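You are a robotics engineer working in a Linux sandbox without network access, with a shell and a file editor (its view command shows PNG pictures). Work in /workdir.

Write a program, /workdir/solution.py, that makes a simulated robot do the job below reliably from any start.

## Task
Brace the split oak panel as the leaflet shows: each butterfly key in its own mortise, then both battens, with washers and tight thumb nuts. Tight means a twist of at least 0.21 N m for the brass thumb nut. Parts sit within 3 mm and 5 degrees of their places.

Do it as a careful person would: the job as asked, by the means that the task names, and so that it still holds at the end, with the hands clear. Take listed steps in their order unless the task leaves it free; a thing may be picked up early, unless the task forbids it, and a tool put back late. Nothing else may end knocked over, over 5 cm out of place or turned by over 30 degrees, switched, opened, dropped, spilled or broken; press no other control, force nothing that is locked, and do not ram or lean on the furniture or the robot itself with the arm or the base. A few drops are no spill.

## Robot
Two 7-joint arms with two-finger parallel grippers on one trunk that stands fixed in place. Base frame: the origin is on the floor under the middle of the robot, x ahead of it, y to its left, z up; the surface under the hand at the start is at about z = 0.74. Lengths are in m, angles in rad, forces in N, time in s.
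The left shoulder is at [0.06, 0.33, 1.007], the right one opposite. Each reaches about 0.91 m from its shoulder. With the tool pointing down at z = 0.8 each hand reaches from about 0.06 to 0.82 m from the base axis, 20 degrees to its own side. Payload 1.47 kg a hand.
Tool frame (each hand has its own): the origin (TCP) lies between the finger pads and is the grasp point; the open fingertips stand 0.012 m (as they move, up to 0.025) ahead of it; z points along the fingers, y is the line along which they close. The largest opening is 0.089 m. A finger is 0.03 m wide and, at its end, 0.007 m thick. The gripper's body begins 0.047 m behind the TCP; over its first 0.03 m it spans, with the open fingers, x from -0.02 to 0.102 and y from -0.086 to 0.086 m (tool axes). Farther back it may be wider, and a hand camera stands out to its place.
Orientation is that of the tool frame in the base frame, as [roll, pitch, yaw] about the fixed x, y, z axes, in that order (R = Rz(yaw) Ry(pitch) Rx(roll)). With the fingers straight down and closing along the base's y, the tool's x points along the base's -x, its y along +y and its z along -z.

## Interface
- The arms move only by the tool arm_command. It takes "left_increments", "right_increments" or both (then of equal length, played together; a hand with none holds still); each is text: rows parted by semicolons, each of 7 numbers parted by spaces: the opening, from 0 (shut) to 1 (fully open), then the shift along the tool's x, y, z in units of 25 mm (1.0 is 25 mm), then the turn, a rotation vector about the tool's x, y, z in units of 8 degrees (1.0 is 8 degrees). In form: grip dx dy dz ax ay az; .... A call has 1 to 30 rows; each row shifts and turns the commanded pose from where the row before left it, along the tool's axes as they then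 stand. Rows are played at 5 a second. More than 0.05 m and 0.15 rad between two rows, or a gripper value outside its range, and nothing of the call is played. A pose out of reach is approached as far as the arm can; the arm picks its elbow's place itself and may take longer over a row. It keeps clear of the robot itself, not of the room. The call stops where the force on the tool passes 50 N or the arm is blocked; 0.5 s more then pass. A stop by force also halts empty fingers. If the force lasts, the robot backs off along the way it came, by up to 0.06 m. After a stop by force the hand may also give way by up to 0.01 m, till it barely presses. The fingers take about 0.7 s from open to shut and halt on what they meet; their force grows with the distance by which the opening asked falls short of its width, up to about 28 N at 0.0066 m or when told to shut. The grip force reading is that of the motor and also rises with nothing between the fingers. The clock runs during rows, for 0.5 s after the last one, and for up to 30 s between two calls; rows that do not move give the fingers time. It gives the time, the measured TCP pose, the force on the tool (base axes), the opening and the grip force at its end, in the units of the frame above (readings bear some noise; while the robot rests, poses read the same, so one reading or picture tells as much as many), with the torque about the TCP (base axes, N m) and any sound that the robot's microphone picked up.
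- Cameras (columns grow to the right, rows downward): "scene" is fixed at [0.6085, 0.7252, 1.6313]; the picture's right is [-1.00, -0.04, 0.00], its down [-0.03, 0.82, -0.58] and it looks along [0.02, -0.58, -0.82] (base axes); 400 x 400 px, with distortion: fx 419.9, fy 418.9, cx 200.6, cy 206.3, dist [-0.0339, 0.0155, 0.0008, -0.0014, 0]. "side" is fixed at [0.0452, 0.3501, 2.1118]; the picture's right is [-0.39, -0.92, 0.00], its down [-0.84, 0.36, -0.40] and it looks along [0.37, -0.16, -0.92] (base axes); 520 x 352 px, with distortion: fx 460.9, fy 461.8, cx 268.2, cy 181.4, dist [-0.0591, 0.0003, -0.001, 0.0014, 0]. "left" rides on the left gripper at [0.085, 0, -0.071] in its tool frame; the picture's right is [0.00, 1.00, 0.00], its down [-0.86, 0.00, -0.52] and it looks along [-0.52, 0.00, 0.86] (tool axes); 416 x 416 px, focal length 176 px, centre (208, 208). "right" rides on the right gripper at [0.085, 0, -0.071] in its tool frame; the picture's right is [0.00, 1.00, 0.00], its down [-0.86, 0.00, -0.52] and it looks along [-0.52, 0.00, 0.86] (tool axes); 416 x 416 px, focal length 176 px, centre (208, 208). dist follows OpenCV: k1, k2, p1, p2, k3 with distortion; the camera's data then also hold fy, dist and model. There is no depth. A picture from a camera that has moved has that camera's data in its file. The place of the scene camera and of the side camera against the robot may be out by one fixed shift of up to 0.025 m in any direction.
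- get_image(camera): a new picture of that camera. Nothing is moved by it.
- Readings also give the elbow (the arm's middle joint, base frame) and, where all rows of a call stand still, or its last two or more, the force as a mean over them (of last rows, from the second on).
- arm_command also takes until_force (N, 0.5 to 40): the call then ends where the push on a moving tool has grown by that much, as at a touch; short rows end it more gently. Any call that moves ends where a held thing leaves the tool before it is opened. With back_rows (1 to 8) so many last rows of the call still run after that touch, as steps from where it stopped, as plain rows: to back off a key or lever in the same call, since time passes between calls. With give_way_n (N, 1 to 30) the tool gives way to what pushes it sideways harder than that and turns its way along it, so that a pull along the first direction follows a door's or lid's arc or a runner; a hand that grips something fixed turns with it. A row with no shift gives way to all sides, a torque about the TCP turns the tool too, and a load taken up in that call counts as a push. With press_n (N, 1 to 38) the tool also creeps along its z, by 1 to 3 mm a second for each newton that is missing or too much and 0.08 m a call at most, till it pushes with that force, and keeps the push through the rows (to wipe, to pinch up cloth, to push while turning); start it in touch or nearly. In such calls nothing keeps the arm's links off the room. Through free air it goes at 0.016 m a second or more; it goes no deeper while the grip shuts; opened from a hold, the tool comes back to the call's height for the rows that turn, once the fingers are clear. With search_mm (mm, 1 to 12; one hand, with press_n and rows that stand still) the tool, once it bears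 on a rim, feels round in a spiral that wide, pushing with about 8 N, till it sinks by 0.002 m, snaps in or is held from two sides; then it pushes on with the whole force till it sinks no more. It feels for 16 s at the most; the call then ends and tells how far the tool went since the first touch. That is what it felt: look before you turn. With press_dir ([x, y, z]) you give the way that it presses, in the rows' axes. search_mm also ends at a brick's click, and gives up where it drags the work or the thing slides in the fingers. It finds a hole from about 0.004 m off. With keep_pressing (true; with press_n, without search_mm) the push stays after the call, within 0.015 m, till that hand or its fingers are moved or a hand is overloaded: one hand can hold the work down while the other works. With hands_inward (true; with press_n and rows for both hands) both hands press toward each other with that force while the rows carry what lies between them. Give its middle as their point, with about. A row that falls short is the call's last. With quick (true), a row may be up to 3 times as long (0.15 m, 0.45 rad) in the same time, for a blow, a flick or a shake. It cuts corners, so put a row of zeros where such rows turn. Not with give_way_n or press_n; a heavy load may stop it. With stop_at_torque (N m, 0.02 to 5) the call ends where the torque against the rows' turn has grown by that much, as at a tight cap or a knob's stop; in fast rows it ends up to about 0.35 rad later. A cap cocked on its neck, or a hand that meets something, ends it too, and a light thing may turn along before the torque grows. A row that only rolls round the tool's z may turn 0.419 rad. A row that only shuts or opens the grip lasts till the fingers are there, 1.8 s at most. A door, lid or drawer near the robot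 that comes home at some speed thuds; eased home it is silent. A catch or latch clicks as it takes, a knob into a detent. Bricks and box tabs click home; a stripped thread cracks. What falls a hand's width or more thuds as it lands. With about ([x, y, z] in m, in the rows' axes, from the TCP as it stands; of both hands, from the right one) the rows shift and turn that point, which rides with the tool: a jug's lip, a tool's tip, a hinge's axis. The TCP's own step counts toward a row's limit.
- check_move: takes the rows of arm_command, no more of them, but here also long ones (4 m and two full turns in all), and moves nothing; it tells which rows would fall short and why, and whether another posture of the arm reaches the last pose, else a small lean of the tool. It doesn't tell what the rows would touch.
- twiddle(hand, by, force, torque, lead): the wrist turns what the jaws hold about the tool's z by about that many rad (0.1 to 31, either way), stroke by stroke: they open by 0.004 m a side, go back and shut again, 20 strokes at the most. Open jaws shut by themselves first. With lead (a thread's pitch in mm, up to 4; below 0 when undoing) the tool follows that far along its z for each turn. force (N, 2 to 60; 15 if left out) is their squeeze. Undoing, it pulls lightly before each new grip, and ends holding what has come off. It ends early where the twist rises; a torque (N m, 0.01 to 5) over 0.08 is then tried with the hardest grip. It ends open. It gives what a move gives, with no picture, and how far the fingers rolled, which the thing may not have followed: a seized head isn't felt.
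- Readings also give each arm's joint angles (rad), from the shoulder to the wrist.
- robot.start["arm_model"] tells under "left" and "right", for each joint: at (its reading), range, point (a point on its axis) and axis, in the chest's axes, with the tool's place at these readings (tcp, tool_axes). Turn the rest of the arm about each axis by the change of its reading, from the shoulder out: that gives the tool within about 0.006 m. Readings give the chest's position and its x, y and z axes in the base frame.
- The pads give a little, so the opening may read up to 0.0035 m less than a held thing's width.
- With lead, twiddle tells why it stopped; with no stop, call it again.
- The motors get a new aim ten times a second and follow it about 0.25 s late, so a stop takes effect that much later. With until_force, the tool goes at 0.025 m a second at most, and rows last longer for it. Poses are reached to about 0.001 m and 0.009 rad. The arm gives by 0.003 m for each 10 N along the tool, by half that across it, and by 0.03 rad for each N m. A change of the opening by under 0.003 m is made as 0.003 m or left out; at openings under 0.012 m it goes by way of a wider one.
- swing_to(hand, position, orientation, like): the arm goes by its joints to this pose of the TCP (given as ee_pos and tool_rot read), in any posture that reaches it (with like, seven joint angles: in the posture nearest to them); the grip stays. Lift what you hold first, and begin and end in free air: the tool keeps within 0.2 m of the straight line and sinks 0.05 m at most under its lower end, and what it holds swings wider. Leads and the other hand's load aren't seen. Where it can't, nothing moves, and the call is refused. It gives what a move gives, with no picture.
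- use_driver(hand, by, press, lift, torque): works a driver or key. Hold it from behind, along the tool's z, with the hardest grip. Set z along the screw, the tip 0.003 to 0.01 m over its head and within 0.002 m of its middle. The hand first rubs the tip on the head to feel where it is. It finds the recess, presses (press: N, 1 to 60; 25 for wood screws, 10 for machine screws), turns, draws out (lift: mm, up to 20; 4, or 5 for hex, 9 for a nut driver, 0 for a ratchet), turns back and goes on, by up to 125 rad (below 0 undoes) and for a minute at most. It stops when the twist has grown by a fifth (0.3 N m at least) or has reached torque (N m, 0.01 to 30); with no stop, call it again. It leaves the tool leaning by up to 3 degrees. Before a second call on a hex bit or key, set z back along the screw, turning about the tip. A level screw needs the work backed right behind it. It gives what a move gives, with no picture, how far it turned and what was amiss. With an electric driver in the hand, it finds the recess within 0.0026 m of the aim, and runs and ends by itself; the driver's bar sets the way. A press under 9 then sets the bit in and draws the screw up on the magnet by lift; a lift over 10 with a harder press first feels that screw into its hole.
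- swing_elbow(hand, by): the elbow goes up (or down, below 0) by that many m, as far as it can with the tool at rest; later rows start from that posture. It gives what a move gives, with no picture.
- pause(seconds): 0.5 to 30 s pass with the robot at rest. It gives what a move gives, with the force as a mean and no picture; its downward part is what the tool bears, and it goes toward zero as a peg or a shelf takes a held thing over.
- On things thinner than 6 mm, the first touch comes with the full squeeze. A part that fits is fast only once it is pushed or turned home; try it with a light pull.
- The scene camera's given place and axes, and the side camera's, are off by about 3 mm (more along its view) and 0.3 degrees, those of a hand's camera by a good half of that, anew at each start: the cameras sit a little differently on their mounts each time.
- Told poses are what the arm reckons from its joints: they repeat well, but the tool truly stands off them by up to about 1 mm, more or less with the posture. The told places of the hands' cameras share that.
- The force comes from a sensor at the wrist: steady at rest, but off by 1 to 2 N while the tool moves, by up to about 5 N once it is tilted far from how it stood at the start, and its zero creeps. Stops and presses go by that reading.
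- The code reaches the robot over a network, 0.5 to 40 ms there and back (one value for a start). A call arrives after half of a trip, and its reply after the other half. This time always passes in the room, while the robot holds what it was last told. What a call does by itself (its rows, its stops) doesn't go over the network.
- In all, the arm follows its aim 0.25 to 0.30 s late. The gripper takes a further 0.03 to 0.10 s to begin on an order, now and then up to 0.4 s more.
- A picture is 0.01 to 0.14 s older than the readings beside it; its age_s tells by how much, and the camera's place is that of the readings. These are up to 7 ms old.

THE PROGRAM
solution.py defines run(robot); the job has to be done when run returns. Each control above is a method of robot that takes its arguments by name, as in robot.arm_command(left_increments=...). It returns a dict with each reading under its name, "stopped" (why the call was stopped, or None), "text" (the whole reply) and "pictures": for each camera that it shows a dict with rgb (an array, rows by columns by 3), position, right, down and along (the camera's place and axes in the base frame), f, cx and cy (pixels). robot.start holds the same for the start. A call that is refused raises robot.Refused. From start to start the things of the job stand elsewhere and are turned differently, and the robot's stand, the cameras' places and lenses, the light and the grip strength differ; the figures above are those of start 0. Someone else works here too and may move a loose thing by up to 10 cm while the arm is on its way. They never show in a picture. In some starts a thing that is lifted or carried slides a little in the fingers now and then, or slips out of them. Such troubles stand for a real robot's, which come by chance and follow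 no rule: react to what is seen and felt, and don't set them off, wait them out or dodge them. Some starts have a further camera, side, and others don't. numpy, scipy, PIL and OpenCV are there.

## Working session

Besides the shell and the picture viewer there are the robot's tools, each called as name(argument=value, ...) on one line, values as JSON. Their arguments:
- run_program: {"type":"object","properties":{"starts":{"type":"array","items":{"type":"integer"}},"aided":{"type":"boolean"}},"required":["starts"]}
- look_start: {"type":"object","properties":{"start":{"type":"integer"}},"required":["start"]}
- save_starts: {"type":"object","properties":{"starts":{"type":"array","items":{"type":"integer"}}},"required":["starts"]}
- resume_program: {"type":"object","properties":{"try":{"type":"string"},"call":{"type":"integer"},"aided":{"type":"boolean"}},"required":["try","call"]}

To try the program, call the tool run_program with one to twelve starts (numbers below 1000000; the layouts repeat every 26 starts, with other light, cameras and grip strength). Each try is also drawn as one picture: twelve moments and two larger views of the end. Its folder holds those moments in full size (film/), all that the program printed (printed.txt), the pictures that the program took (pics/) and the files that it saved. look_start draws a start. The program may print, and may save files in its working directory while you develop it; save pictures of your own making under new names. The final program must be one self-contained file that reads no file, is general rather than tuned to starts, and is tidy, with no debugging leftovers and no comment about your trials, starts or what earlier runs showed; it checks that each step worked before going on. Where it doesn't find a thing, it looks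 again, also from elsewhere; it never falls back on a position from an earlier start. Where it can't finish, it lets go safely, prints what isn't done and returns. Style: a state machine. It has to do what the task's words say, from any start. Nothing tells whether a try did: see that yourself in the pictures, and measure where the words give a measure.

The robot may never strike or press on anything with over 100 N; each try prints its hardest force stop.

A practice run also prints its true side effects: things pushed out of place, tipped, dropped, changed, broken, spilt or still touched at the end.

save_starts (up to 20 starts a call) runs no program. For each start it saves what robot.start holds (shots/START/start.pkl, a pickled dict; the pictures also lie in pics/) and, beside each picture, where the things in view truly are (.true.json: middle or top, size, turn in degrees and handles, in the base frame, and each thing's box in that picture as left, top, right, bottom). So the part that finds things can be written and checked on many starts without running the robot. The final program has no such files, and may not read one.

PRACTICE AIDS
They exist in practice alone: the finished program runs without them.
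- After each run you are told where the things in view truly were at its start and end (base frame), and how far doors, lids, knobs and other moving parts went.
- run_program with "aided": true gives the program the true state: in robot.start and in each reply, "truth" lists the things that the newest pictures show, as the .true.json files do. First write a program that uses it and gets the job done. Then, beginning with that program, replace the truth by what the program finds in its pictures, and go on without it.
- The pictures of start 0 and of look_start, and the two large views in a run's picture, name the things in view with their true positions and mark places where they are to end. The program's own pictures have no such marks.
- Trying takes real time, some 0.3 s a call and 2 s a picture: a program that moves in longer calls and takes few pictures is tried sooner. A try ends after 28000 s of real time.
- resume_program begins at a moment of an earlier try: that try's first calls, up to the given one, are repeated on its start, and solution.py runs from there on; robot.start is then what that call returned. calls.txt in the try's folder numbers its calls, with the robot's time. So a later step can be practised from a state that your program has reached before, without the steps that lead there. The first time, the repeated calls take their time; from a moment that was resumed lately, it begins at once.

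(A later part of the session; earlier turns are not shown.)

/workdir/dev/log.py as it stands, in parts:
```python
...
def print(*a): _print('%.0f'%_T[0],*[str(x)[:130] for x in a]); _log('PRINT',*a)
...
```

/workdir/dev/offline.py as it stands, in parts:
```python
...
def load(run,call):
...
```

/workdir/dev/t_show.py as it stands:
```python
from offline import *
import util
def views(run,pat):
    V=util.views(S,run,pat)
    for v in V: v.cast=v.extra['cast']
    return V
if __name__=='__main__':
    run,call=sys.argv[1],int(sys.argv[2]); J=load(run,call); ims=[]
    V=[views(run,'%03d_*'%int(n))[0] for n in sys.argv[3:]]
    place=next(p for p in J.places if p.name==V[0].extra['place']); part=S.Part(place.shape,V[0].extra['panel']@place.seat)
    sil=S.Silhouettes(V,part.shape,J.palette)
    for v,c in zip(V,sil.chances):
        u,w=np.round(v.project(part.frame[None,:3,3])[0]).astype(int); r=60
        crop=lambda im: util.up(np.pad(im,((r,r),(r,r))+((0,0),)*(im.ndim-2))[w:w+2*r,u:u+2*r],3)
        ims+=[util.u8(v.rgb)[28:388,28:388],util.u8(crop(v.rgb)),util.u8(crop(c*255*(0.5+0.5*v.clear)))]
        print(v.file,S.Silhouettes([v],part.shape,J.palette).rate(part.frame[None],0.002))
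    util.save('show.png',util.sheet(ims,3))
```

```bash
cd /workdir/dev; python3 - <<'E'
from t_show import *
import os
np.set_printoptions(precision=1)
for d in sorted(glob.glob('/workdir/runs/031*')):
    run=os.path.basename(d); f=sorted(glob.glob(d+'/s_*choose*'))[0]; J=load(run,int(os.path.basename(f)[2:6]))
    six=lambda m:(lambda D:np.r_[D[:3,3],S.Rotation.from_matrix(D[:3,:3]).as_rotvec()]*1000)(np.linalg.inv(S.CAMERA_MOUNT)@m)
    print(run[-3:],'panel',J.panel[:3,3]*1000,'L',six(J.hands['left'].mount),'R',six(J.hands['right'].mount))
E
./lg 031_start152 0 200 175 | grep -Ev "SWING|RETRY|settled" | sed -n 1,60p
```

```text
152 panel [563.6 124.8 775. ] L [ 2.4  4.1 -1.3  2.8 -2.9  6.3] R [ 0.9  2.8 -4.3  2.8 -4.4  5.5]
153 panel [564.6 125.4 771.3] L [-0.4  1.1  0.8 -0.5 -5.2  2. ] R [ 2.2 -0.7 -1.3  0.  -5.   7.9]
154 panel [564.6 125.6 772.7] L [-1.5  0.6 -2.7  0.7 -0.5 -6.5] R [ -0.8  -1.3  -4.2  -1.3   4.1 -12.8]
155 panel [563.9  25.3 771.7] L [-0.5 -0.1 -0.1 -2.1  1.  -3.5] R [ 0.4  0.7 -1.1 -0.2 -6.8 13.5]
156 panel [613.6 124.7 770.5] L [ 1.6 -0.2 -2.1  2.4 -0.   3.1] R [-0.5 -0.   0.8 -0.7 -1.9  6.6]
157 panel [564.2  75.4 772.4] L [ 1.4 -0.8 -2.8  1.9  0.   8.5] R [ 0.4  1.  -6.4 -2.9 -4.2 13.3]
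158 panel [564.8 126.1 774.6] L [ 0.2  2.4 -3.4  1.9  0.4 -0.6] R [ 2.2  0.8 -1.9 -1.  -8.6 14.7]
159 panel [563.8 175.5 770.9] L [-0.7  0.  -0.7  0.7 -0.4 -3. ] R [-1.2  0.8 -0.2 -2.5  2.   4.4]
160 panel [564.   25.2 772.2] L [-0.5  0.9  0.  -3.4  2.3 -6. ] R [ 1.6  1.7 -2.4  1.1  2.  -1.6]
161 panel [563.6  26.4 771. ] L [ 1.8  1.2 -2.1  3.1  1.5  2.8] R [-0.8 -0.4 -2.  -1.  -0.5  5.1]
162 panel [563.3 224.8 770.6] L [ 0.5  1.3 -2.2  1.5 -4.4 -5.7] R [ 1.4 -0.7  0.2  1.5 -4.7  7.3]
165 panel [564.4 125.4 774.9] L [ 0.7  2.6 -2.2 -0.5 -3.3  4.4] R [  3.    3.   -2.5  -0.4 -13.3  21.1]
   0.0 #0 LOCATE right 
   5.9 #2   fit find_panel [-3.7  4.   5.1  3.7 -7.9 -3.1] match 1.00 seen 0.97
   5.9 #2   fit find_panel [ 3.8 -3.9  5.5 -6.3  7.1 -1.8] match 0.72 seen 0.97
   5.9 #2 CALIBRATE right 
  44.5 #23   panel [563.6 124.8 775. ]
  44.5 #23 SURVEY left 
  74.1 #44   loose [('extra l', 0.488, -0.143, 0.71), ('medium ', 0.462, 0.363, 0.59), ('large k', 0.58, 0.339, 0.68), ('small k', 0.694, -0.169, 0.67), ('batten', 0.336, 0.33
  74.1 #44 CHOOSE right 
  74.1 #44 PICK right 
  88.5 #48   sight medium key ('0.78', array([-1.5,  2.5]))
  91.0 #50   shows 0.28 medium key [460.1 365.3 751. ] truth []
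  93.8 #52     l arm_com {'until_force': 4.0} pos [460.  365.8 774.9] w 70.7 F [ 0.  -0.1  0.3] Tz 0.010 yaw 2.992 j7 -0.17  
  95.5 #53     l arm_com {} pos [459.9 366.  774.9] w 52.8 F [0.  0.  0.2] Tz 0.000 yaw 2.992 j7 -0.17  
  96.7 #54     l arm_com {'until_force': 12.0} pos [460.  366.  786.8] w 52.8 F [-0.1 -0.1 -0.2] Tz 0.000 yaw 2.992 j7 -0.19  
  96.7 #54   grip medium key [460.1 365.3 751. ] tilt 0 yaw 82 sc 0.59 l w53 t0.00 r0.00 skew0.00 u0 d2.0 o18 c0.12 medium key
  96.7 #54 FIT left medium key
 101.6 #57   fit measure_hold [-0.1  4.1  0.7  7.7  0.8 -1.2] match 0.90 seen 0.25
 101.6 #57   fit measure_hold [-0.1 -1.6 -0.1 -6.   0.  -0.2] match 0.51 seen 0.27
 101.6 #57   fit measure_hold [ 0.  -3.9 -0.2 24.3  0.   0.2] match 0.36 seen 0.28
 102.6 #59   fit measure_panel [-0.2 -0.   0.7  2.3 -4.5  1. ] match 0.85 seen 0.65
 105.3 #61     l arm_com {'until_force': 4.0} pos [564.2  91.  804.5] w 52.8 F [ 0.  -0.1  0.7] Tz 0.020 yaw 1.561 j7 -1.00 STOP stopped in row 6 (left hand): the force on the
 114.7 #62     l arm_com {'press_n': 10.0, 'search_mm': 3} pos [563.3  95.8 795.1] w 52.8 F [0.6 0.1 0.6] Tz 0.020 yaw 1.564 j7 -0.99 STOP stopped in row 4 (left hand): it san
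 115.4 #63     l arm_com {'until_force': 4.0} pos [563.2  95.7 797.3] w 52.8 F [ 0.  -0.1 -0.1] Tz 0.010 yaw 1.564 j7 -1.00  
 116.8 #64     l arm_com {'press_n': 10.0} pos [564.1  95.  795.1] w 52.8 F [-1.7  0.7  9. ] Tz 0.030 yaw 1.564 j7 -0.99  
 118.2 #65     l arm_com {} pos [563.9  95.1 795. ] w 62.7 F [-0.2  0.1  0.1] Tz 0.000 yaw 1.564 j7 -0.99  
 120.1 #67 CHECK left medium key
 123.6 #70   shows 0.60 medium key [563.2  94.7 777. ] truth []
 123.6 #70 CHOOSE left 
 123.6 #70 PICK left 
 126.2 #72   sight extra large key ('0.88', array([-0.5,  0.5]))
 130.5 #75   shows 0.52 extra large key [ 487.1 -142.7  751. ] truth []
 133.3 #77     l arm_com {'until_force': 4.0} pos [ 487.8 -142.   769.6] w 88.8 F [0.  0.1 0.2] Tz 0.010 yaw 1.360 j7 -0.80  
 135.0 #78     l arm_com {} pos [ 487.2 -142.7  769.8] w 75.2 F [0.  0.  0.1] Tz 0.010 yaw 1.358 j7 -0.79  
 136.2 #79     l arm_com {'until_force': 12.0} pos [ 487.4 -142.4  781.9] w 75.2 F [-0.1  0.  -0.3] Tz 0.000 yaw 1.360 j7 -0.80  
 136.2 #79   grip extra large key [ 487.1 -142.7  751. ] tilt 0 yaw 168 sc 0.71 l w75 t0.00 r0.00 skew0.00 u0 d2.0 o14 c0.15 extra large key
 136.2 #79 FIT left extra large key
 139.0 #81   fit measure_hold [ 0.4 -4.4  0.8 -9.2 -3.9 -6.1] match 0.91 seen 0.26
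 139.0 #81   fit measure_hold [  0.   -0.5  -0.1 -16.5   0.3   0.5] match 0.46 seen 0.28
 139.0 #81   fit measure_hold [  0.    3.   -0.2 -33.5   0.3   0.4] match 0.27 seen 0.29
 139.0 #81 PRINT fit: the extra large key has shifted in the fingers
 139.0 #81 RECOVER left 
 142.0 #82     l arm_com {'until_force': 20.0} pos [562.2 -13.1 885.2] w 75.2 F [-0.3  0.1 -0.3] Tz 0.020 yaw 1.563 j7 -0.88  
 142.0 #82 FIT left extra large key
 143.9 #84   fit measure_hold [  0.4  -4.4   0.8 -13.8  -3.7  -6.2] match 0.91 seen 0.26
 143.9 #84   fit measure_hold [ 0.1 -0.8 -0.1 -1.2 -0.8 -1. ] match 0.50 seen 0.28
 143.9 #84   fit measure_hold [  0.    3.1  -0.3 -36.1   0.5   0.7] match 0.33 seen 0.29
 144.9 #86   fit measure_panel [ 1.  -0.3  0.8  0.5 -0.1 -0.1] match 0.94 seen 0.42
 150.6 #92     l arm_com {'until_force': 4.0} pos [563.5 -13.7 794.9] w 75.2 F [0.  1.8 0.7] Tz 0.070 yaw 1.568 j7 -0.84  
 151.9 #93     l arm_com {'press_n': 10.0} pos [564.3 -14.  790.6] w 75.2 F [-1.9  5.4 10.6] Tz 0.140 yaw 1.571 j7 -0.85  
 153.8 #94     l arm_com {} pos [564.1 -14.1 790.6] w 84.8 F [-0.1  0.1  0.2] Tz 0.010 yaw 1.571 j7 -0.85  
 155.8 #96 CHECK left extra large key
 158.7 #99   shows 0.54 extra large key [563.4 -13.6 777. ] truth []
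 158.7 #99 CHOOSE left 
 158.7 #99 PICK left 
 162.5 #101   sight large key ('0.89', array([5., 0.]))
 166.1 #103   shows 0.42 large key [584.6 338.8 751. ] truth []
 168.9 #105     l arm_com {'until_force': 4.0} pos [583.1 339.3 772.8] w 81.9 F [0.  0.1 0. ] Tz 0.010 yaw 2.107 j7 -1.18  
 170.4 #106     l arm_com {} pos [583.4 339.8 772.9] w 64.8 F [-0.1  0.1  0.2] Tz 0.030 yaw 2.107 j7 -1.18  
 171.7 #107     l arm_com {'until_force': 12.0} pos [583.3 339.8 784.9] w 64.8 F [-0.1  0.1 -0.4] Tz 0.020 yaw 2.107 j7 -1.17  
 171.7 #107   grip large key [584.6 338.8 751. ] tilt 0 yaw 31 sc 0.68 l w64 t0.07 r-0.00 skew0.00 u0 d0.9 o18 c0.44 large key
```

```bash
cd /workdir; ls; ls dev bak; wc -l src/*.py; cat dev/lg
```

```text
bak
dev
pics
runs
shots
solution.py
src
start0
v
bak:
src_012
src_015
src_016
src_017
src_019
src_020
src_021
src_027
src_028
src_030
src_031

dev:
_resume.py
ba.py
base.py
build.sh
drops.py
e1.py
e2.py
e3.py
e4.py
e5.py
e6.py
lg
log.py
offline.py
resume.py
sol.py
t_bend.py
t_cal.py
t_chamfer.py
t_col.py
t_credit.py
t_cross.py
t_cross2.py
t_cross3.py
t_detect.py
t_drag.py
t_far.py
t_hold.py
t_hold2.py
t_hold3.py
t_hover.py
t_hunt.py
t_insp.py
t_joints.py
t_leads.py
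t_odds.py
t_panel.py
t_plan.py
t_reach.py
t_regress.py
t_route.py
t_seated.py
t_seated2.py
t_show.py
t_slide.py
t_slide2.py
t_stuck.py
t_survey.py
t_sv.py
t_ud.py
t_verify.py
t_wall.py
t_wide.py
t_x.py
t_z.py
util.py
x_dragtest.py
x_drop.py
x_inject.py
x_locate.py
x_nut.py
x_rows.py
x_stalled.py
x_stop.py
x_unflip.py
   201 src/a_head.py
   212 src/b_view.py
   108 src/c_panel.py
   167 src/d_parts.py
   239 src/e_hands.py
   378 src/f_plan.py
   191 src/f_search.py
   579 src/g_job.py
  2075 total
#!/bin/bash
# lg RUN [FROM TO]: compact log
f=$(ls -d /workdir/runs/$1* | head -1)/log.txt
if [ -z "$2" ]; then grep -E "PRINT|  grip |  found|landing|CPU|leads" $f | cut -c1-190
else awk -v a=$2 -v b=$3 '$1>=a && $1<=b' $f | grep -v "  look " | cut -c1-${4:-210}; fi
```

```bash
cd /workdir; cat src/a_head.py src/b_view.py src/c_panel.py
```

```text
"""Brace the split oak panel: butterfly keys, battens, washers, thumb nuts.

Lengths are in metres and angles in radians. A pose is a 4 x 4 matrix. A part's own frame has
its origin in the middle of the part's underside, z up and x along its length.
"""
import copy
import math
from dataclasses import dataclass, replace
from enum import Enum, auto
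from functools import cached_property, lru_cache
from itertools import islice, pairwise, product

import cv2
import numpy as np
from scipy.ndimage import gaussian_filter
from scipy.optimize import linear_sum_assignment
from scipy.spatial.transform import Rotation

# --------------------------------------------------------------------------- the kit

TABLE_Z = 0.74
PANEL_SIZE = (0.200, 0.340)         # across and along the split
PANEL_HEIGHT = 0.030                # its top over the table
CRADLE_MARGIN = 0.013               # the mat and the corner blocks round the panel
MAT_HEIGHT, BLOCK_HEIGHT, BLOCK_LENGTH = 0.004, 0.015, 0.047
STUD_HEIGHT = 0.038
STUD_X, STUD_Y = 0.068, 0.085
MORTISE_DEPTH = 0.009
MORTISE_PLAY = np.array([0.0010, 0.0013, 0.0010])
NUT_LEAD_IN = 0.006                 # a nut slides this far down its stud before the thread takes
THREAD_PITCH_MM = 1.0
TIGHT = 0.21                        # N m
LEAFLET_WIDTH, LEAFLET_DEPTH, LEAFLET_HEIGHT = 0.418, 0.20, 0.27
LEAFLET_LEAN = 0.152                # its ridge stands this far behind its front edge


@dataclass(frozen=True)
class Shape:
    name: str
    kind: str
    length: float
    width: float
    height: float
    bevel: float
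    waist: float = 0.0
    bore: float = 0.0
    collar: float = 0.0             # the height of the narrow neck under a nut's head

    @property
    def round(self):
        return self.kind in ("washer", "nut")

    @property
    def middle(self):
        return np.array([0.0, 0.0, self.height / 2])


KEYS = (Shape("extra large key", "key", 0.075, 0.0305, 0.022, 0.0012, waist=0.0128),
        Shape("medium key", "key", 0.053, 0.0240, 0.022, 0.0012, waist=0.0106),
        Shape("large key", "key", 0.064, 0.0273, 0.022, 0.0012, waist=0.0117),
        Shape("small key", "key", 0.042, 0.0207, 0.022, 0.0012, waist=0.0091))
MORTISE_Y = dict(zip(KEYS, (-0.138, -0.030, 0.028, 0.138)))
BATTEN = Shape("batten", "batten", 0.190, 0.026, 0.018, 0.0008, bore=0.0075)
WASHER = Shape("washer", "washer", 0.024, 0.024, 0.008, 0.0006, bore=0.007)
NUT = Shape("thumb nut", "nut", 0.028, 0.028, 0.016, 0.0010, bore=0.006, collar=0.0045)
COLLAR_WIDTH = 0.0185


# --------------------------------------------------------------------------- geometry

UP = np.array([0.0, 0.0, 1.0])


def pose(position=(0.0, 0.0, 0.0), turn=(0.0, 0.0, 0.0)):
    result = np.eye(4)
    result[:3, :3] = cv2.Rodrigues(np.array(turn, float))[0]
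    result[:3, 3] = position
    return result


def flat(x, y, z, yaw=0.0):
    return pose((x, y, z), (0.0, 0.0, yaw))


def raised(frame, by):
    return flat(0.0, 0.0, by) @ frame


def apply(frame, points):
    return points @ frame[:3, :3].T + frame[:3, 3]


def heading(frame):
    return math.atan2(frame[1, 0], frame[0, 0])


def wrap(angle, period=2 * math.pi):
    return (angle + period / 2) % period - period / 2


def unit(vectors):
    return vectors / (np.linalg.norm(vectors, axis=-1, keepdims=True) + 1e-12)


def angle_between(a, b):
    return math.atan2(np.linalg.norm(np.cross(a, b)), np.dot(a, b))


def distance(a, b):
    """How far apart two points are as seen from above."""
    return math.hypot(a[0] - b[0], a[1] - b[1])


def ramp(values, low, high):
    return np.clip((values - low) / (high - low), 0.0, 1.0)


def at_height(points, z):
    return np.column_stack([points, np.full(len(points), z)])


def rectangle(length, width):
    return np.array([[-1, -1], [1, -1], [1, 1], [-1, 1]]) * [length / 2, width / 2]


def bow_tie(length, width, waist):
    return np.array([[-length, -width], [0, -waist], [length, -width],
                     [length, width], [0, waist], [-length, width]]) / 2


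def circle(diameter, corners=32):
    angles = np.arange(corners) * 2 * math.pi / corners
    return np.column_stack([np.cos(angles), np.sin(angles)]) * diameter / 2


def outline(shape):
    """The part's outline from above, counter-clockwise."""
    if shape.round:
        return circle(shape.length)
    if shape.kind == "key":
        return bow_tie(shape.length, shape.width, shape.waist)
    return rectangle(shape.length, shape.width)


def bores(shape):
    """The middles of the part's holes."""
    return {"key": [], "batten": [(-STUD_X, 0.0), (STUD_X, 0.0)]}.get(shape.kind, [(0.0, 0.0)])


def mortise(key):
    return bow_tie(*(np.array([key.length, key.width, key.waist]) + MORTISE_PLAY)) + [0.0, MORTISE_Y[key]]


def along_edges(polygon, z, spacing, margin=0.0):
    """Points on a polygon's sides, and the side's outward normal at each."""
    points, normals = [], []
    for a, b in zip(polygon, np.roll(polygon, -1, axis=0)):
        length = np.linalg.norm(b - a)
        count = max(1, round((length - 2 * margin) / spacing))
        shares = (margin + (np.arange(count) + 0.5) / count * (length - 2 * margin)) / length
        points.append(a + shares[:, None] * (b - a))
        normals.append(np.tile([b[1] - a[1], a[0] - b[0]], (count, 1)) / length)
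    return at_height(np.concatenate(points), z), at_height(np.concatenate(normals), 0.0)


def box_corners(x, y, z):
    return np.array([[a, b, c] for a in x for b in y for c in z])


# --------------------------------------------------------------------------- the robot's build

SHOULDER = {"left": np.array([0.06, 0.33, 1.007]), "right": np.array([0.06, -0.33, 1.007])}
SIDE = {"left": 1, "right": -1}
UPPER_ARM, FOREARM, FOREARM_KINK = 0.298, 0.351, 0.222      # the forearm's axis dips under its line by this angle
WRIST_BACK, WRIST_OFFSET = 0.247, 0.076     # the wrist's centre behind the TCP and beside its axis
WRIST_NEAREST, WRIST_REACH = 0.21, 0.632    # from the shoulder, short of a folded and of a stretched arm
LEAST_BEND = 0.35                           # a straighter wrist is apt to flip over
MAX_OPENING = 0.089
FINGER_HALF_WIDTH = 0.0155
FINGER_PIECES = (((0.000, 0.007), (0.017, 0.008)),      # at both ends: how far behind the tip, and how thick
                 ((0.017, 0.012), (0.045, 0.018)),
                 ((0.045, 0.018), (0.070, 0.044)))


def fingertip(opening):
    """How far the fingertips stand ahead of the TCP: they swing on 55 mm links."""
    sine = (opening / 2 - 0.0085) / 0.055
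    return 0.0254 - 0.055 * (1 - math.sqrt(1 - sine * sine))


def finger_blocks(opening):
    """Convex pieces of both fingers and their links, as corner points in the tool frame."""
    tip, inner = fingertip(opening), opening / 2
    width = (-FINGER_HALF_WIDTH, FINGER_HALF_WIDTH)
    return [np.vstack([box_corners(width, (side * inner, side * (inner + thickness)), (tip - back,))
                       for back, thickness in piece]) for side in (-1, 1) for piece in FINGER_PIECES]


BODY_BLOCKS = [box_corners((-0.028, 0.035), (-0.046, 0.046), (-0.047, -0.085)),     # palm
               box_corners((-0.060, 0.045), (-0.050, 0.050), (-0.085, -0.300)),     # wrist
               box_corners((0.060, 0.115), (-0.022, 0.022), (-0.047, -0.100))]      # camera
# --------------------------------------------------------------------------- pictures

CAMERA_MOUNT = np.array([[0.0, -0.8558, -0.5173, 0.085],      # a hand camera in its tool frame
                         [1.0, 0.0, 0.0, 0.0],
                         [0.0, -0.5173, 0.8558, -0.071],
                         [0.0, 0.0, 0.0, 1.0]])
GRIPPER_BODY_ROW = 340      # below this row a hand camera sees only its own gripper
TINTS = np.array([[1 / 3, 1, 0.5], [1 / 3, -1, 0.5], [1 / 3, 0, -1]], np.float32)  # light, red, yellow


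class View:
    """A picture from a hand camera, with the tool's pose at that moment."""

    def __init__(self, picture, tool, opening, mount=CAMERA_MOUNT, cast=0.0):
        self.rgb = np.asarray(picture["rgb"], np.float32)
        self.focal = picture["f"]
        self.centre = np.array([picture["cx"], picture["cy"]]) - 0.5
        self.tool, self.opening, self.mount = tool, opening, mount
        self.cast = cast        # the tint that the oak has in this camera
        self.tint = np.log(cv2.GaussianBlur(self.rgb, (0, 0), 0.6) + 6.0) @ TINTS
        self.clear = np.zeros(self.rgb.shape[:2], np.uint8)
        self.clear[2:GRIPPER_BODY_ROW, 2:-2] = 1
        for block in finger_blocks(opening):
            self.hide(apply(tool, block))

    @property
    def camera(self):
        return self.tool @ self.mount

    @cached_property
    def ground(self):
        """The prevailing tint round each pixel. Hidden pixels go alternately high and low, so they cancel."""
        scale, offset = np.float32([40, 250, 120]), np.float32([0, 100, 90])
        code = np.clip(self.tint * scale + offset, 1, 254).astype(np.uint8)
        rows, columns = np.nonzero(self.clear == 0)
        code[rows, columns] = ((rows + columns) % 2 * 255)[:, None]
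        return (cv2.medianBlur(code, 81) + np.float32(0.5) - offset) / scale

    def project(self, points, camera=None):
        camera = self.camera if camera is None else camera
        local = (points - camera[:3, 3]) @ camera[:3, :3]
        return self.centre + self.focal * local[..., :2] / np.maximum(local[..., 2:], 1e-3)

    def hide(self, points):
        """Rule out the pixels covered by a convex thing with these corners."""
        pixels = np.clip(self.project(points), -3000, 3000)
        cv2.fillConvexPoly(self.clear, cv2.convexHull(np.round(pixels).astype(np.int32)), 0)

    def without(self, bodies):
        """The same view with these convex things ruled out."""
        other = copy.copy(self)
        other.clear = self.clear.copy()
        other.__dict__.pop("ground", None)
        for corners in bodies:
            other.hide(corners)
        return other

    def sample(self, image, pixels, method=cv2.INTER_LINEAR):
        pixels = np.clip(pixels, -9, 9999).astype(np.float32)
        return cv2.remap(image, pixels.reshape(len(pixels), -1, 2), None, method).reshape(
            pixels.shape[:-1] + image.shape[2:])

    def sees(self, points):
        return self.sample(self.clear, self.project(points), cv2.INTER_NEAREST) > 0

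    def from_above(self, image, grid, z):
        """An image laid on the level plane z, cell by cell, and which of the cells are in view."""
        pixels = self.project(grid.points(z))
        return self.sample(image, pixels), self.sample(self.clear, pixels, cv2.INTER_NEAREST) > 0


@dataclass(frozen=True)
class Grid:
    """Square cells over the table: rows go along x, columns along y."""
    x: float
    y: float
    rows: int
    columns: int
    cell: float

    @classmethod
    def around(cls, centre, half_x, half_y, cell):
        return cls(centre[0] - half_x, centre[1] - half_y,
                   round(2 * half_x / cell) + 1, round(2 * half_y / cell) + 1, cell)

    def points(self, z):
        x, y = np.meshgrid(self.x + self.cell * np.arange(self.rows),
                           self.y + self.cell * np.arange(self.columns), indexing="ij")
        return np.stack([x, y, np.full_like(x, z)], axis=-1)

    def place(self, row, column):
        return np.array([self.x + row * self.cell, self.y + column * self.cell])

    def index(self, points):
        return (points[..., :2] - [self.x, self.y]) / self.cell

    def values(self, image, points):
        rows, columns = np.moveaxis(np.round(self.index(points)).astype(int), -1, 0)
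        return image[np.clip(rows, 0, self.rows - 1), np.clip(columns, 0, self.columns - 1)]

    def depths(self, mask):
        """How far inside the mask each cell lies."""
        return cv2.distanceTransform(mask.astype(np.uint8), cv2.DIST_L2, 5) * self.cell

    def paint(self, polygons, value=1.0, image=None):
        image = np.zeros((self.rows, self.columns), np.float32) if image is None else image
        for polygon in polygons:
            corners = np.round(self.index(polygon)[:, ::-1] * 16).astype(np.int32)
            cv2.fillPoly(image, [corners], float(value), shift=4)
        return image


def turned(polygon, yaw):
    return polygon @ flat(0, 0, 0, yaw)[:2, :2].T


# --------------------------------------------------------------------------- fitting edges

@dataclass
class Edges:
    """Short pieces of a thing's edges in its own frame, each with the normals of the two faces that meet in it."""
    points: np.ndarray
    normals: np.ndarray
    others: np.ndarray
    spacing: float
    creases: np.ndarray = None      # of a solid: whether a piece shows between two faces in view, or as an outline
                                    # without these, every piece shows, and its normal points from light to dark


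def find_edges(view, edges, frame, reach):
    """Look across each edge piece, `reach` pixels each way, for the sharpest change of colour.

    Returns the pixels found, the edge normals in the picture and how sharp each change is.
    """
    points = apply(frame, edges.points)
    normals, others = edges.normals @ frame[:3, :3].T, edges.others @ frame[:3, :3].T
    tangents = unit(np.cross(others, normals))
    middle = view.project(points)
    along = view.project(points + tangents * edges.spacing / 2) - middle
    across = unit(along[:, ::-1] * [1, -1])
    across *= np.sign(np.sum(across * (view.project(points + normals * 1e-3) - middle), axis=1))[:, None]
    step, lag = 0.25, 4
    offsets = np.arange(-reach - step * (lag + 1), reach + step * (lag + 1.5), step)
    pixels = (middle[:, None, None] + offsets[:, None, None] * across[:, None, None]
              + np.linspace(-0.8, 0.8, 5)[:, None] * along[:, None, None])
    profile = np.sqrt(np.maximum(view.sample(view.rgb, pixels, cv2.INTER_CUBIC).mean(axis=2), 1.0))
    change = profile[:, :-2 * lag] - profile[:, 2 * lag:]
    if edges.creases is None:
        sharpness = change @ [0.8, 0.6, -0.2]
    else:
        grey = change.mean(axis=2, keepdims=True)
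        sharpness = np.sqrt(3 * grey[..., 0] ** 2 + 6 * np.sum((change - grey) ** 2, axis=2))
    offsets = offsets[lag:-lag]
    best = np.argmax(sharpness[:, 1:-1] * (1 - 0.3 * (offsets[1:-1] / reach) ** 2), axis=1) + 1
    before, peak, after = (sharpness[np.arange(len(best)), best + k] for k in (-1, 0, 1))
    bend = np.minimum(before - 2 * peak + after, -1e-6)
    found = offsets[best] + step * np.clip((before - after) / (2 * bend), -1, 1)
    usable = view.sample(view.clear, middle[:, None] + np.array([-2.0, 0.0, 2.0])[:, None] * across[:, None],
                         cv2.INTER_NEAREST).all(axis=1)
    if edges.creases is not None:
        sight = unit(view.camera[:3, 3] - points)
        usable &= sum(np.sum(sight * faces, axis=1) > 0.12 for faces in (normals, others)) == 1 + edges.creases
        usable &= np.abs(np.sum(sight * tangents, axis=1)) < 0.9
    return middle + found[:, None] * across, across, np.where(usable, np.maximum(peak, 1e-3), 0.0)


def solve(residuals, values, spread, rounds=4):
    """Robust Gauss-Newton. `residuals` gives pixel errors and their weights; `spread` holds values near 0."""
    for _ in range(rounds):
        errors, weights = residuals(values)
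        slopes = np.column_stack([(residuals(values + 1e-5 * axis)[0] - errors) / 1e-5
                                  for axis in np.eye(len(values))])
        scale = max(0.4, 1.5 * np.median(np.abs(errors[weights > 0]))) if np.any(weights > 0) else 1.0
        weights = weights / (1 + (errors / scale) ** 2) ** 2 / scale ** 2
        values = values - np.linalg.solve(slopes.T @ (slopes * weights[:, None]) + np.diag(spread ** -2.0),
                                          slopes.T @ (weights * errors) + values / spread ** 2)
    return values


def edge_weights(sharpness, faint):
    return np.where(sharpness > faint, np.minimum(sharpness / (4 * faint), 1.0), 0.0)


@dataclass
class Fit:
    frame: np.ndarray
    match: float        # the share of the edges in view that lie where the fit puts them
    seen: float         # the share of the edges that is in view


def fit_pose(views, edges, frame, spread, reaches, faint=0.25, in_hand=False):
    """Move `frame`, within `spread` (shifts and turns in its own axes), till its edges meet the pictures'.

    The frame of a thing `in_hand` is given in the tool's frame.
    """
    def frames(v):
        return [(view.tool if in_hand else np.eye(4)) @ frame @ pose(v[:3], v[3:]) for view in views]

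    def residuals(v):
        return np.concatenate([np.sum((view.project(apply(there, edges.points)) - pixels) * across, axis=1)
                               for view, there, (pixels, across, _) in zip(views, frames(v), found)]), weights

    values = np.zeros(6)
    for turn, reach in enumerate((*reaches, 3.0)):
        found = [find_edges(view, edges, there, reach) for view, there in zip(views, frames(values))]
        sharpness = np.concatenate([each[2] for each in found])
        weights = edge_weights(sharpness, faint)
        if turn < len(reaches):
            values = solve(residuals, values, np.array(spread, float))
    good = (np.abs(residuals(values)[0]) < 1.0) & (sharpness > faint)
    return Fit(frame @ pose(values[:3], values[3:]), good.sum() / max(np.sum(sharpness > 0), 1),
               float(np.mean(sharpness > 0)))
# --------------------------------------------------------------------------- the panel

def panel_edges(open_mortises):
    """The panel's rim and its empty mortises, in a frame on the middle of its top."""
    points, normals = along_edges(rectangle(*PANEL_SIZE), 0.0, 0.006, margin=0.045)
    for key in open_mortises:
        more, outward = along_edges(mortise(key), 0.0, 0.005, margin=0.002)
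        points, normals = np.vstack([points, more]), np.vstack([normals, -outward])
    return Edges(points, normals, np.tile(UP, (len(points), 1)), 0.005)


def studs(panel):
    """A level frame on the top of each stud."""
    return [panel @ flat(sx * STUD_X, sy * STUD_Y, STUD_HEIGHT) for sy in (-1, 1) for sx in (1, -1)]


def find_panel(view):
    """Search a picture for the oak board with its four mortises; its frame, or None."""
    grid = Grid.around((0.60, 0.10), 0.50, 0.70, 0.004)
    z = TABLE_Z + PANEL_HEIGHT
    warmth, seen = view.from_above(view.rgb[..., 0] - view.rgb[..., 2], grid, z)
    low, high = np.percentile(warmth[seen], [40, 98])
    oak = np.where(seen, np.clip((warmth - (low + high) / 2) / (high - low) * 4, -1, 1), 0).astype(np.float32)
    patch = Grid.around((0, 0), 0.24, 0.24, grid.cell)
    guesses = []
    for yaw in np.radians(np.arange(-90, 90, 3)):
        template = patch.paint([turned(rectangle(*np.add(PANEL_SIZE, 0.07)), yaw)], -1.0)
        patch.paint([turned(rectangle(*PANEL_SIZE), yaw)], 1.0, template)
        patch.paint([turned(mortise(key), yaw) for key in KEYS], -1.0, template)
        _, score, _, (column, row) = cv2.minMaxLoc(cv2.filter2D(oak, -1, template, borderType=cv2.BORDER_CONSTANT))
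        guesses.append((score, yaw, *grid.place(row, column)))
    _, yaw, x, y = max(guesses)
    fits = [fit_pose([view], panel_edges(KEYS), flat(x, y, z, yaw + turn), (0.01, 0.01, 0.003, 0.004, 0.004, 0.05),
                     (6, 4, 2.5), faint=0.6) for turn in (0.0, math.pi)]
    best = max(fits, key=lambda fit: fit.match)
    if best.match < 0.8 or best.seen < 0.5:
        return None
    return flat(*best.frame[:3, 3], heading(best.frame))


def calibrate(views, panel, open_mortises):
    """Fit the camera's true mount and the panel's frame to pictures taken at different wrist angles."""
    edges = panel_edges(open_mortises)
    spread = np.array([0.003] * 3 + [0.006] * 3 + [0.01, 0.01, 0.0001, 0.05, 1.0])
    values = np.zeros(11)      # the mount's error, the panel's shift and turn, and how far edges look displaced

    def unpack(v):
        return CAMERA_MOUNT @ pose(v[:3], v[3:6]), panel @ flat(*v[6:10])

    for reach in (7, 4, 2.5):
        mount, frame = unpack(values)
        for view in views:
            view.mount = mount
        found = [find_edges(view, edges, frame, reach) for view in views]
        weights = np.concatenate([edge_weights(sharpness, 0.6) for _, _, sharpness in found])

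        def residuals(v):
            mount, frame = unpack(v)
            points = apply(frame, edges.points)
            return np.concatenate([np.sum((view.project(points, view.tool @ mount) - pixels) * across, axis=1)
                                   for view, (pixels, across, _) in zip(views, found)]) + v[10], weights

        values = solve(residuals, values, spread)
    errors = np.abs(residuals(values)[0][weights > 0])
    if len(errors) < 150 or np.median(errors) > 0.6:
        return None
    return unpack(values)


def oak_tint(views, panel):
    points = apply(panel, Grid.around((0, 0), 0.09, 0.16, 0.005).points(0.0).reshape(-1, 3))
    return np.median(np.vstack([view.sample(view.tint, view.project(points))[view.sees(points)] for view in views]),
                     axis=0)


def panel_corners(panel, margin=0.0):
    rim = rectangle(*np.add(PANEL_SIZE, 2 * margin))
    return apply(panel, np.vstack([at_height(rim, 0.0), at_height(rim, -PANEL_HEIGHT)]))


# --------------------------------------------------------------------------- the leaflet

def leaflet_corners(leaflet):
    """The leaflet stands like a tent; its frame lies mid-way along its front edge, x pointing into it."""
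    width = (-LEAFLET_WIDTH / 2, LEAFLET_WIDTH / 2)
    return apply(leaflet, np.vstack([box_corners((0.0, LEAFLET_DEPTH), width, (0.0,)),
                                     box_corners((LEAFLET_LEAN,), width, (LEAFLET_HEIGHT,))]))


def find_leaflet(views, panel):
    """Search for the long white edge where the leaflet meets the table; its frame, or None."""
    grid = Grid.around(panel[:2, 3], 0.5, 0.5, 0.003)
    total, count = 0.0, 0.01
    for view in views:
        light, seen = view.from_above(view.rgb[..., 2], grid, TABLE_Z)
        white = ramp(light / np.percentile(light[seen], 30), 1.8, 2.6)
        total, count = total + np.where(seen, 2 * white - 1, 0), count + seen
    white = (total / count).astype(np.float32)
    patch = Grid.around((0, 0), 0.27, 0.27, grid.cell)
    guesses = []
    for yaw in np.radians(np.arange(-30, 31)):
        front = patch.paint([turned(rectangle(0.03, LEAFLET_WIDTH + 0.08), yaw)])
        paper = patch.paint([turned(rectangle(0.015, LEAFLET_WIDTH) + [0.0075, 0.0], yaw)])
        template = paper / paper.sum() - front * (1 - paper) / np.sum(front * (1 - paper))
        _, score, _, (column, row) = cv2.minMaxLoc(cv2.filter2D(white, -1, template, borderType=cv2.BORDER_CONSTANT))
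        guesses.append((score, yaw, *grid.place(row, column)))
    score, yaw, x, y = max(guesses)
    return flat(x, y, TABLE_Z, yaw) @ flat(-grid.cell, 0.0, 0.0) if score > 1.0 else None
```

```bash
cd /workdir; cat src/g_job.py | sed -n 1,300p
```

```text
# --------------------------------------------------------------------------- the job

class State(Enum):
    LOCATE = auto()         # find the panel and the leaflet
    CALIBRATE = auto()      # measure the panel and the hand cameras against each other
    SURVEY = auto()         # find the loose parts
    CHOOSE = auto()         # settle on the next part and the grip for it
    SEARCH = auto()         # look round for a part that is not where it should be
    INSPECT = auto()        # see from close by whether it lies at a likely spot, and how
    DRAG = auto()           # draw it out of a spot where the fingers cannot get round it
    PICK = auto()
    SET_DOWN = auto()       # lay the part where it can be gripped afresh
    FIT = auto()
    THREAD = auto()
    TIGHTEN = auto()
    CHECK = auto()
    RECOVER = auto()
    FINISH = auto()
    DONE = auto()


FAMILIES = ((KEYS, 0.002), ((BATTEN,), 0.003), ((WASHER,), 0.002), ((NUT,), 0.002))     # with the cell to search by
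SURVEY_SPOTS = {"left": ((0.15, -0.08), (0.15, 0.10), (0.22, 0.29), (0.04, 0.30), (-0.18, 0.28), (-0.19, 0.0)),
                "right": ((0.21, -0.28), (0.03, -0.29), (-0.18, -0.24))}     # from the panel's middle
LEAST_MATCH, LEAST_INSPECTED, LEAST_BETWEEN_FINGERS, LEAST_SEATED = 0.45, 0.25, 0.2, 0.4     # scores that count
MAX_SETBACKS, MAX_PICKS, MAX_SEARCH_ROUNDS = 12, 20, 4      # on the way to one place
STROKE, MAX_STROKES = 4.5, 14
DRAG_FORCE = 5.0
TWIST = 0.27                    # N m: what a nut is tightened with
PROOF_TWIST = TIGHT + 0.025     # and what it then has to stand


class Job:
    def __init__(self, robot):
        self.robot = robot
        readings = dict(robot.start)
        self.hands = {name: Hand(robot, name, readings) for name in SIDE}
        self.hand = self.hands["right"]     # the hand at work; the other waits at its side
        self.panel = self.leaflet = self.palette = self.odds = None
        self.bare = np.zeros((WORK_AREA.rows, WORK_AREA.columns), np.float32)
        self.steps = leaflet_steps()
        self.loose = []                     # the parts that lie about
        self.part = self.grip = self.place = None
        self.sought = self.last_seen = None
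        self.leads, self.failed_grips = [], []
        self.setbacks = self.picks = self.search_rounds = self.fit_tries = 0

    def run(self, state=State.LOCATE):
        while state is not State.DONE:
            try:
                state = getattr(self, state.name.lower())()
            except Setback as setback:
                print(f"{state.name.lower()}: {setback}")
                self.setbacks += 1
                state = (State.DONE if state is State.FINISH else
                         State.FINISH if self.setbacks > MAX_SETBACKS else State.RECOVER)

    # ----------------------------------------------------------------------- what is known

    @property
    def places(self):
        return [place for step in self.steps for place in step]

    @property
    def fitted(self):
        return [Part(place.shape, self.panel @ place.seat) for place in self.places if place.done]

    @property
    def open_mortises(self):
        return [place.shape for place in self.steps[0] if not place.done]

    @property
    def next_places(self):
        """The open places of the leaflet's first unfinished step."""
        for step in self.steps:
            if not all(place.done for place in step):
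                return [place for place in step if not place.done]
        return []

    def tick_off(self):
        self.place.done, self.last_seen = True, None
        self.setbacks = self.picks = 0

    def missing(self, shape):
        return (sum(place.shape is shape and not place.done for place in self.places)
                - sum(part.shape is shape for part in self.loose))

    def relief(self, but=None):
        parts = [part for part in self.loose if part is not but] + self.fitted
        return Relief(self.panel, self.leaflet, parts, self.bare)

    def table_only(self, view):
        bodies = [panel_corners(self.panel), panel_corners(self.panel, CRADLE_MARGIN)[4:]]
        bodies += [part.corners() for part in self.fitted]
        return view.without(bodies + ([] if self.leaflet is None else [leaflet_corners(self.leaflet)]))

    def credit(self, part):
        """A part's score, less for what round it is not this table's bare wood: other work lies close by."""
        rim, outward = along_edges(outline(part.shape), 0.0, 0.004)
        return part.score * math.sqrt(WORK_AREA.values(self.bare, apply(part.frame, rim + 0.012 * outward)).mean())

    def silhouettes(self, views, shape):
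        """Rates poses of a part in these views, leaving out the known things of its colour."""
        bodies = [part.corners(0.001) for part in self.loose + self.fitted if part.shape.kind == shape.kind]
        if shape is NUT:
            bodies += [apply(stud, box_corners((-0.003, 0.003), (-0.003, 0.003), (0.001, -0.012)))
                       for stud in studs(self.panel)]
        if self.leaflet is not None:
            bodies.append(leaflet_corners(self.leaflet))
        return Silhouettes([view.without(bodies) for view in views], shape, self.palette)

    def shows(self, views, part):
        return Silhouettes(views, part.shape, self.palette).rate(part.frame[None], 0.002)[0]

    # ----------------------------------------------------------------------- moving about

    def travel(self, goal, opening=None):
        width = self.hand.opening if opening is None else opening
        self.hand.go(*self.relief().route(self.hand, goal, width), opening=opening)
        self.hand.raise_elbow()
        self.hand.check_hold()

    def park(self):
        """Take the hand to its side, and the arm back to its rest posture even if it cannot go straight there."""
        try:
            self.travel(self.hand.rest)
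        except Setback:
            if not self.hand.wound_up:
                raise
            self.hand.feel(0.08, 12.0, shift=0.02)
        self.hand.swing_to_rest()

    def use(self, name):
        """Work with this hand from now on."""
        if self.hand.name != name or self.hand.wound_up:
            self.park()
        self.hand = self.hands[name]

    def approach(self, goal, opening):
        """Travel with an empty hand; an arm that is or gets wound up sets out afresh from its rest posture."""
        for _ in range(2):
            self.use(self.hand.name)
            self.travel(goal, opening)
            if not self.hand.wound_up:
                break

    def use_nearest(self, spot):
        self.use(min(SIDE, key=lambda name: distance(spot, SHOULDER[name]) - 0.06 * (name == self.hand.name)))

    def look_from(self, *tools):
        """Pictures from those of these poses that are in reach once they are raised clear of everything."""
        relief, gripper = self.relief(), np.vstack([finger_points(MAX_OPENING), BODY_POINTS])
        views = []
        for tool in tools:
            tool = raised(tool, max(relief.headroom(tool, gripper), 0.0))
            if in_reach(self.hand.name, tool, slack=0.01) and relief.off_wall(apply(tool, gripper)) > 0.02:
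                self.use(self.hand.name)
                self.travel(tool, MAX_OPENING)
                views.append(self.hand.look())
        return views

    def look_down(self, spot, height):
        return self.look_from(overhead(self.hand.name, spot, height))

    def look_all_round(self, aside):
        views = []
        for name in sorted(SIDE, key=lambda name: name != self.hand.name):
            self.use(name)
            views += self.look_from(*(overhead(name, self.panel[:2, 3] + spot + aside, 0.26)
                                      for spot in SURVEY_SPOTS[name]))
        return views

    # ----------------------------------------------------------------------- getting one's bearings

    def locate(self):
        if self.setbacks == 0:
            views = [View(self.robot.start["pictures"][name], hand.tool, hand.opening)
                     for name, hand in self.hands.items()]
        else:
            views = []
            for name, hand in self.hands.items():
                hand.swing_to_rest()
                hand.go(overhead(name, (0.45 + 0.05 * (self.setbacks % 3), 0.1 + 0.1 * SIDE[name]), 0.42))
                views.append(hand.look())
                hand.go(hand.rest)
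        for hand in self.hands.values():
            hand.swing_to_rest()
        panel = next((panel for panel in map(find_panel, views) if panel is not None), None)
        if panel is None:
            raise Setback("the panel is not to be seen")
        self.panel, self.leaflet = panel, find_leaflet(views, panel)
        return State.CALIBRATE

    def calibrate(self):
        for name in ("right", "left"):
            self.use(name)
            away = self.panel[:2, 3] - SHOULDER[name][:2]
            spot = SHOULDER[name][:2] + unit(away) * min(np.linalg.norm(away), 0.62)
            views = self.look_from(*(tool_pose((*spot, self.panel[2, 3] + 0.15), bearing(name, spot) + math.pi + turn)
                                     for turn in (-1.3, 0.0, 1.3)), overhead(name, spot, 0.25))
            result = calibrate(views, self.panel, self.open_mortises) if len(views) > 2 else None
            if result is None:
                raise Setback(f"the {name} camera's pictures of the panel do not agree")
            self.hand.mount, self.panel = result
            self.hand.cast = oak_tint(views, self.panel)
        return State.SURVEY

    def survey(self):
        views = self.look_all_round(0.0)
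        leaflet = find_leaflet(views, self.panel)
        self.leaflet = self.leaflet if leaflet is None else leaflet
        views = [self.table_only(view) for view in views]
        self.bare = bare_table(views, self.panel, WORK_AREA)
        found = [part for shapes, cell in FAMILIES
                 for part in match(views, shapes, Grid.around(self.panel[:2, 3] + [0.03, 0.0], 0.39, 0.48, cell))]
        found = [replace(part, score=self.credit(part)) for part in found]
        self.loose = sorted_out([part for part in found if part.score > LEAST_MATCH],
                                [place.shape for place in self.places])
        self.odds = stray_odds(self.relief(), self.panel, self.loose, [part for part in found if part.shape.round])
        self.palette = Palette()
        for view in views:
            self.palette.learn(view, self.loose)
        return State.CHOOSE

    # ----------------------------------------------------------------------- finding a part again

    def search(self):
        """Gather the likeliest spots: first round where the part was last seen, then all over the table."""
        if self.leads:
            return State.INSPECT
        self.search_rounds += 1
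        if self.search_rounds > MAX_SEARCH_ROUNDS:
            print(f"the {self.sought.name} is not to be found")
            return State.FINISH
        if self.last_seen is not None and self.search_rounds == 1:
            self.use_nearest(self.last_seen)
            outward = unit(self.last_seen - SHOULDER[self.hand.name][:2])
            views = self.look_from(*(overhead(self.hand.name, self.last_seen + by * outward, 0.28)
                                     for by in (0.0, -0.09)))
            grid = Grid.around(self.last_seen, 0.25, 0.25, 0.003)
        else:
            views = self.look_all_round(circle(0.08, 3)[self.search_rounds % 3] - [0.03, 0.0])
            grid = Grid.around(self.panel[:2, 3], 0.45, 0.58, 0.003)
        if views:
            self.leads = self.silhouettes(views, self.sought).spots(self.relief(), self.odds, grid)[:3]
        return State.SEARCH

    def inspect(self):
        spot = self.leads.pop(0)
        self.use_nearest(spot)
        name, height = self.hand.name, 0.16 if self.sought is BATTEN else 0.11
        turns = np.array([-2.2, -0.75, 0.75, 2.2]) * math.copysign(1, -self.hand.turn)
        views = self.look_from(overhead(name, spot, 0.19), *(close_up(name, spot, height, turn) for turn in turns))
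        relief, half, found = self.relief(), 0.025 + self.sought.length / 4, []
        for shape in {place.shape for place in self.next_places if len(views) > 1}:
            silhouettes = self.silhouettes(views, shape)
            found += [silhouettes.search(near, relief)
                      for near in silhouettes.spots(relief, self.odds, Grid.around(spot, half, half, 0.002))[:2]]
        for part in found:          # a key in its mortise hides a good third of its edges
            part.score *= 1.5 if any(place.has(part, self.panel) for place in self.steps[0]) else 1.0
        part = max(found, key=lambda part: part.score, default=None)
        if part is None or part.score < LEAST_INSPECTED:
            return State.SEARCH
        self.leads, self.search_rounds = [], 0
        if self.missing(part.shape) <= 0:       # this one has been moved too
            self.loose = [other for other in self.loose if other.shape is not part.shape]
        self.place = next((place for place in self.next_places if place.has(part, self.panel)), None)
        if self.place is None:
            self.loose.append(part)
        elif part.shape is NUT:
            return State.THREAD
        else:
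            self.tick_off()
        return State.CHOOSE

    # ----------------------------------------------------------------------- fetching a part

    def plan_grip(self, part, names=tuple(SIDE), but=None):
        places = [place for place in self.next_places if place.shape is part.shape]
        return GripPlanner(part, self.relief(but=but or part), places, self.panel, self.failed_grips).plan(names)

    def choose(self):
        if not self.next_places or self.picks >= MAX_PICKS:
            return State.FINISH
        wanted = [place.shape for place in self.next_places]
        self.sought = next((shape for shape in wanted if self.missing(shape) > 0), None)
        if self.sought:
            return State.SEARCH
        options = [(self.plan_grip(part), part) for part in self.loose if part.shape in wanted]
        options = [(grip.cost + 0.3 * (grip.hand != self.hand.name) - 20 * part.inspected, grip, part)
                   for grip, part in options if grip]
        if options:
            _, self.grip, self.part = min(options, key=lambda option: option[0])
            return State.PICK
        self.part = max((part for part in self.loose if part.shape in wanted), key=lambda part: part.inspected)
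        if self.part.inspected:
            return State.DRAG
        self.take_up()
        self.leads = [self.last_seen]
        return State.CHOOSE
```

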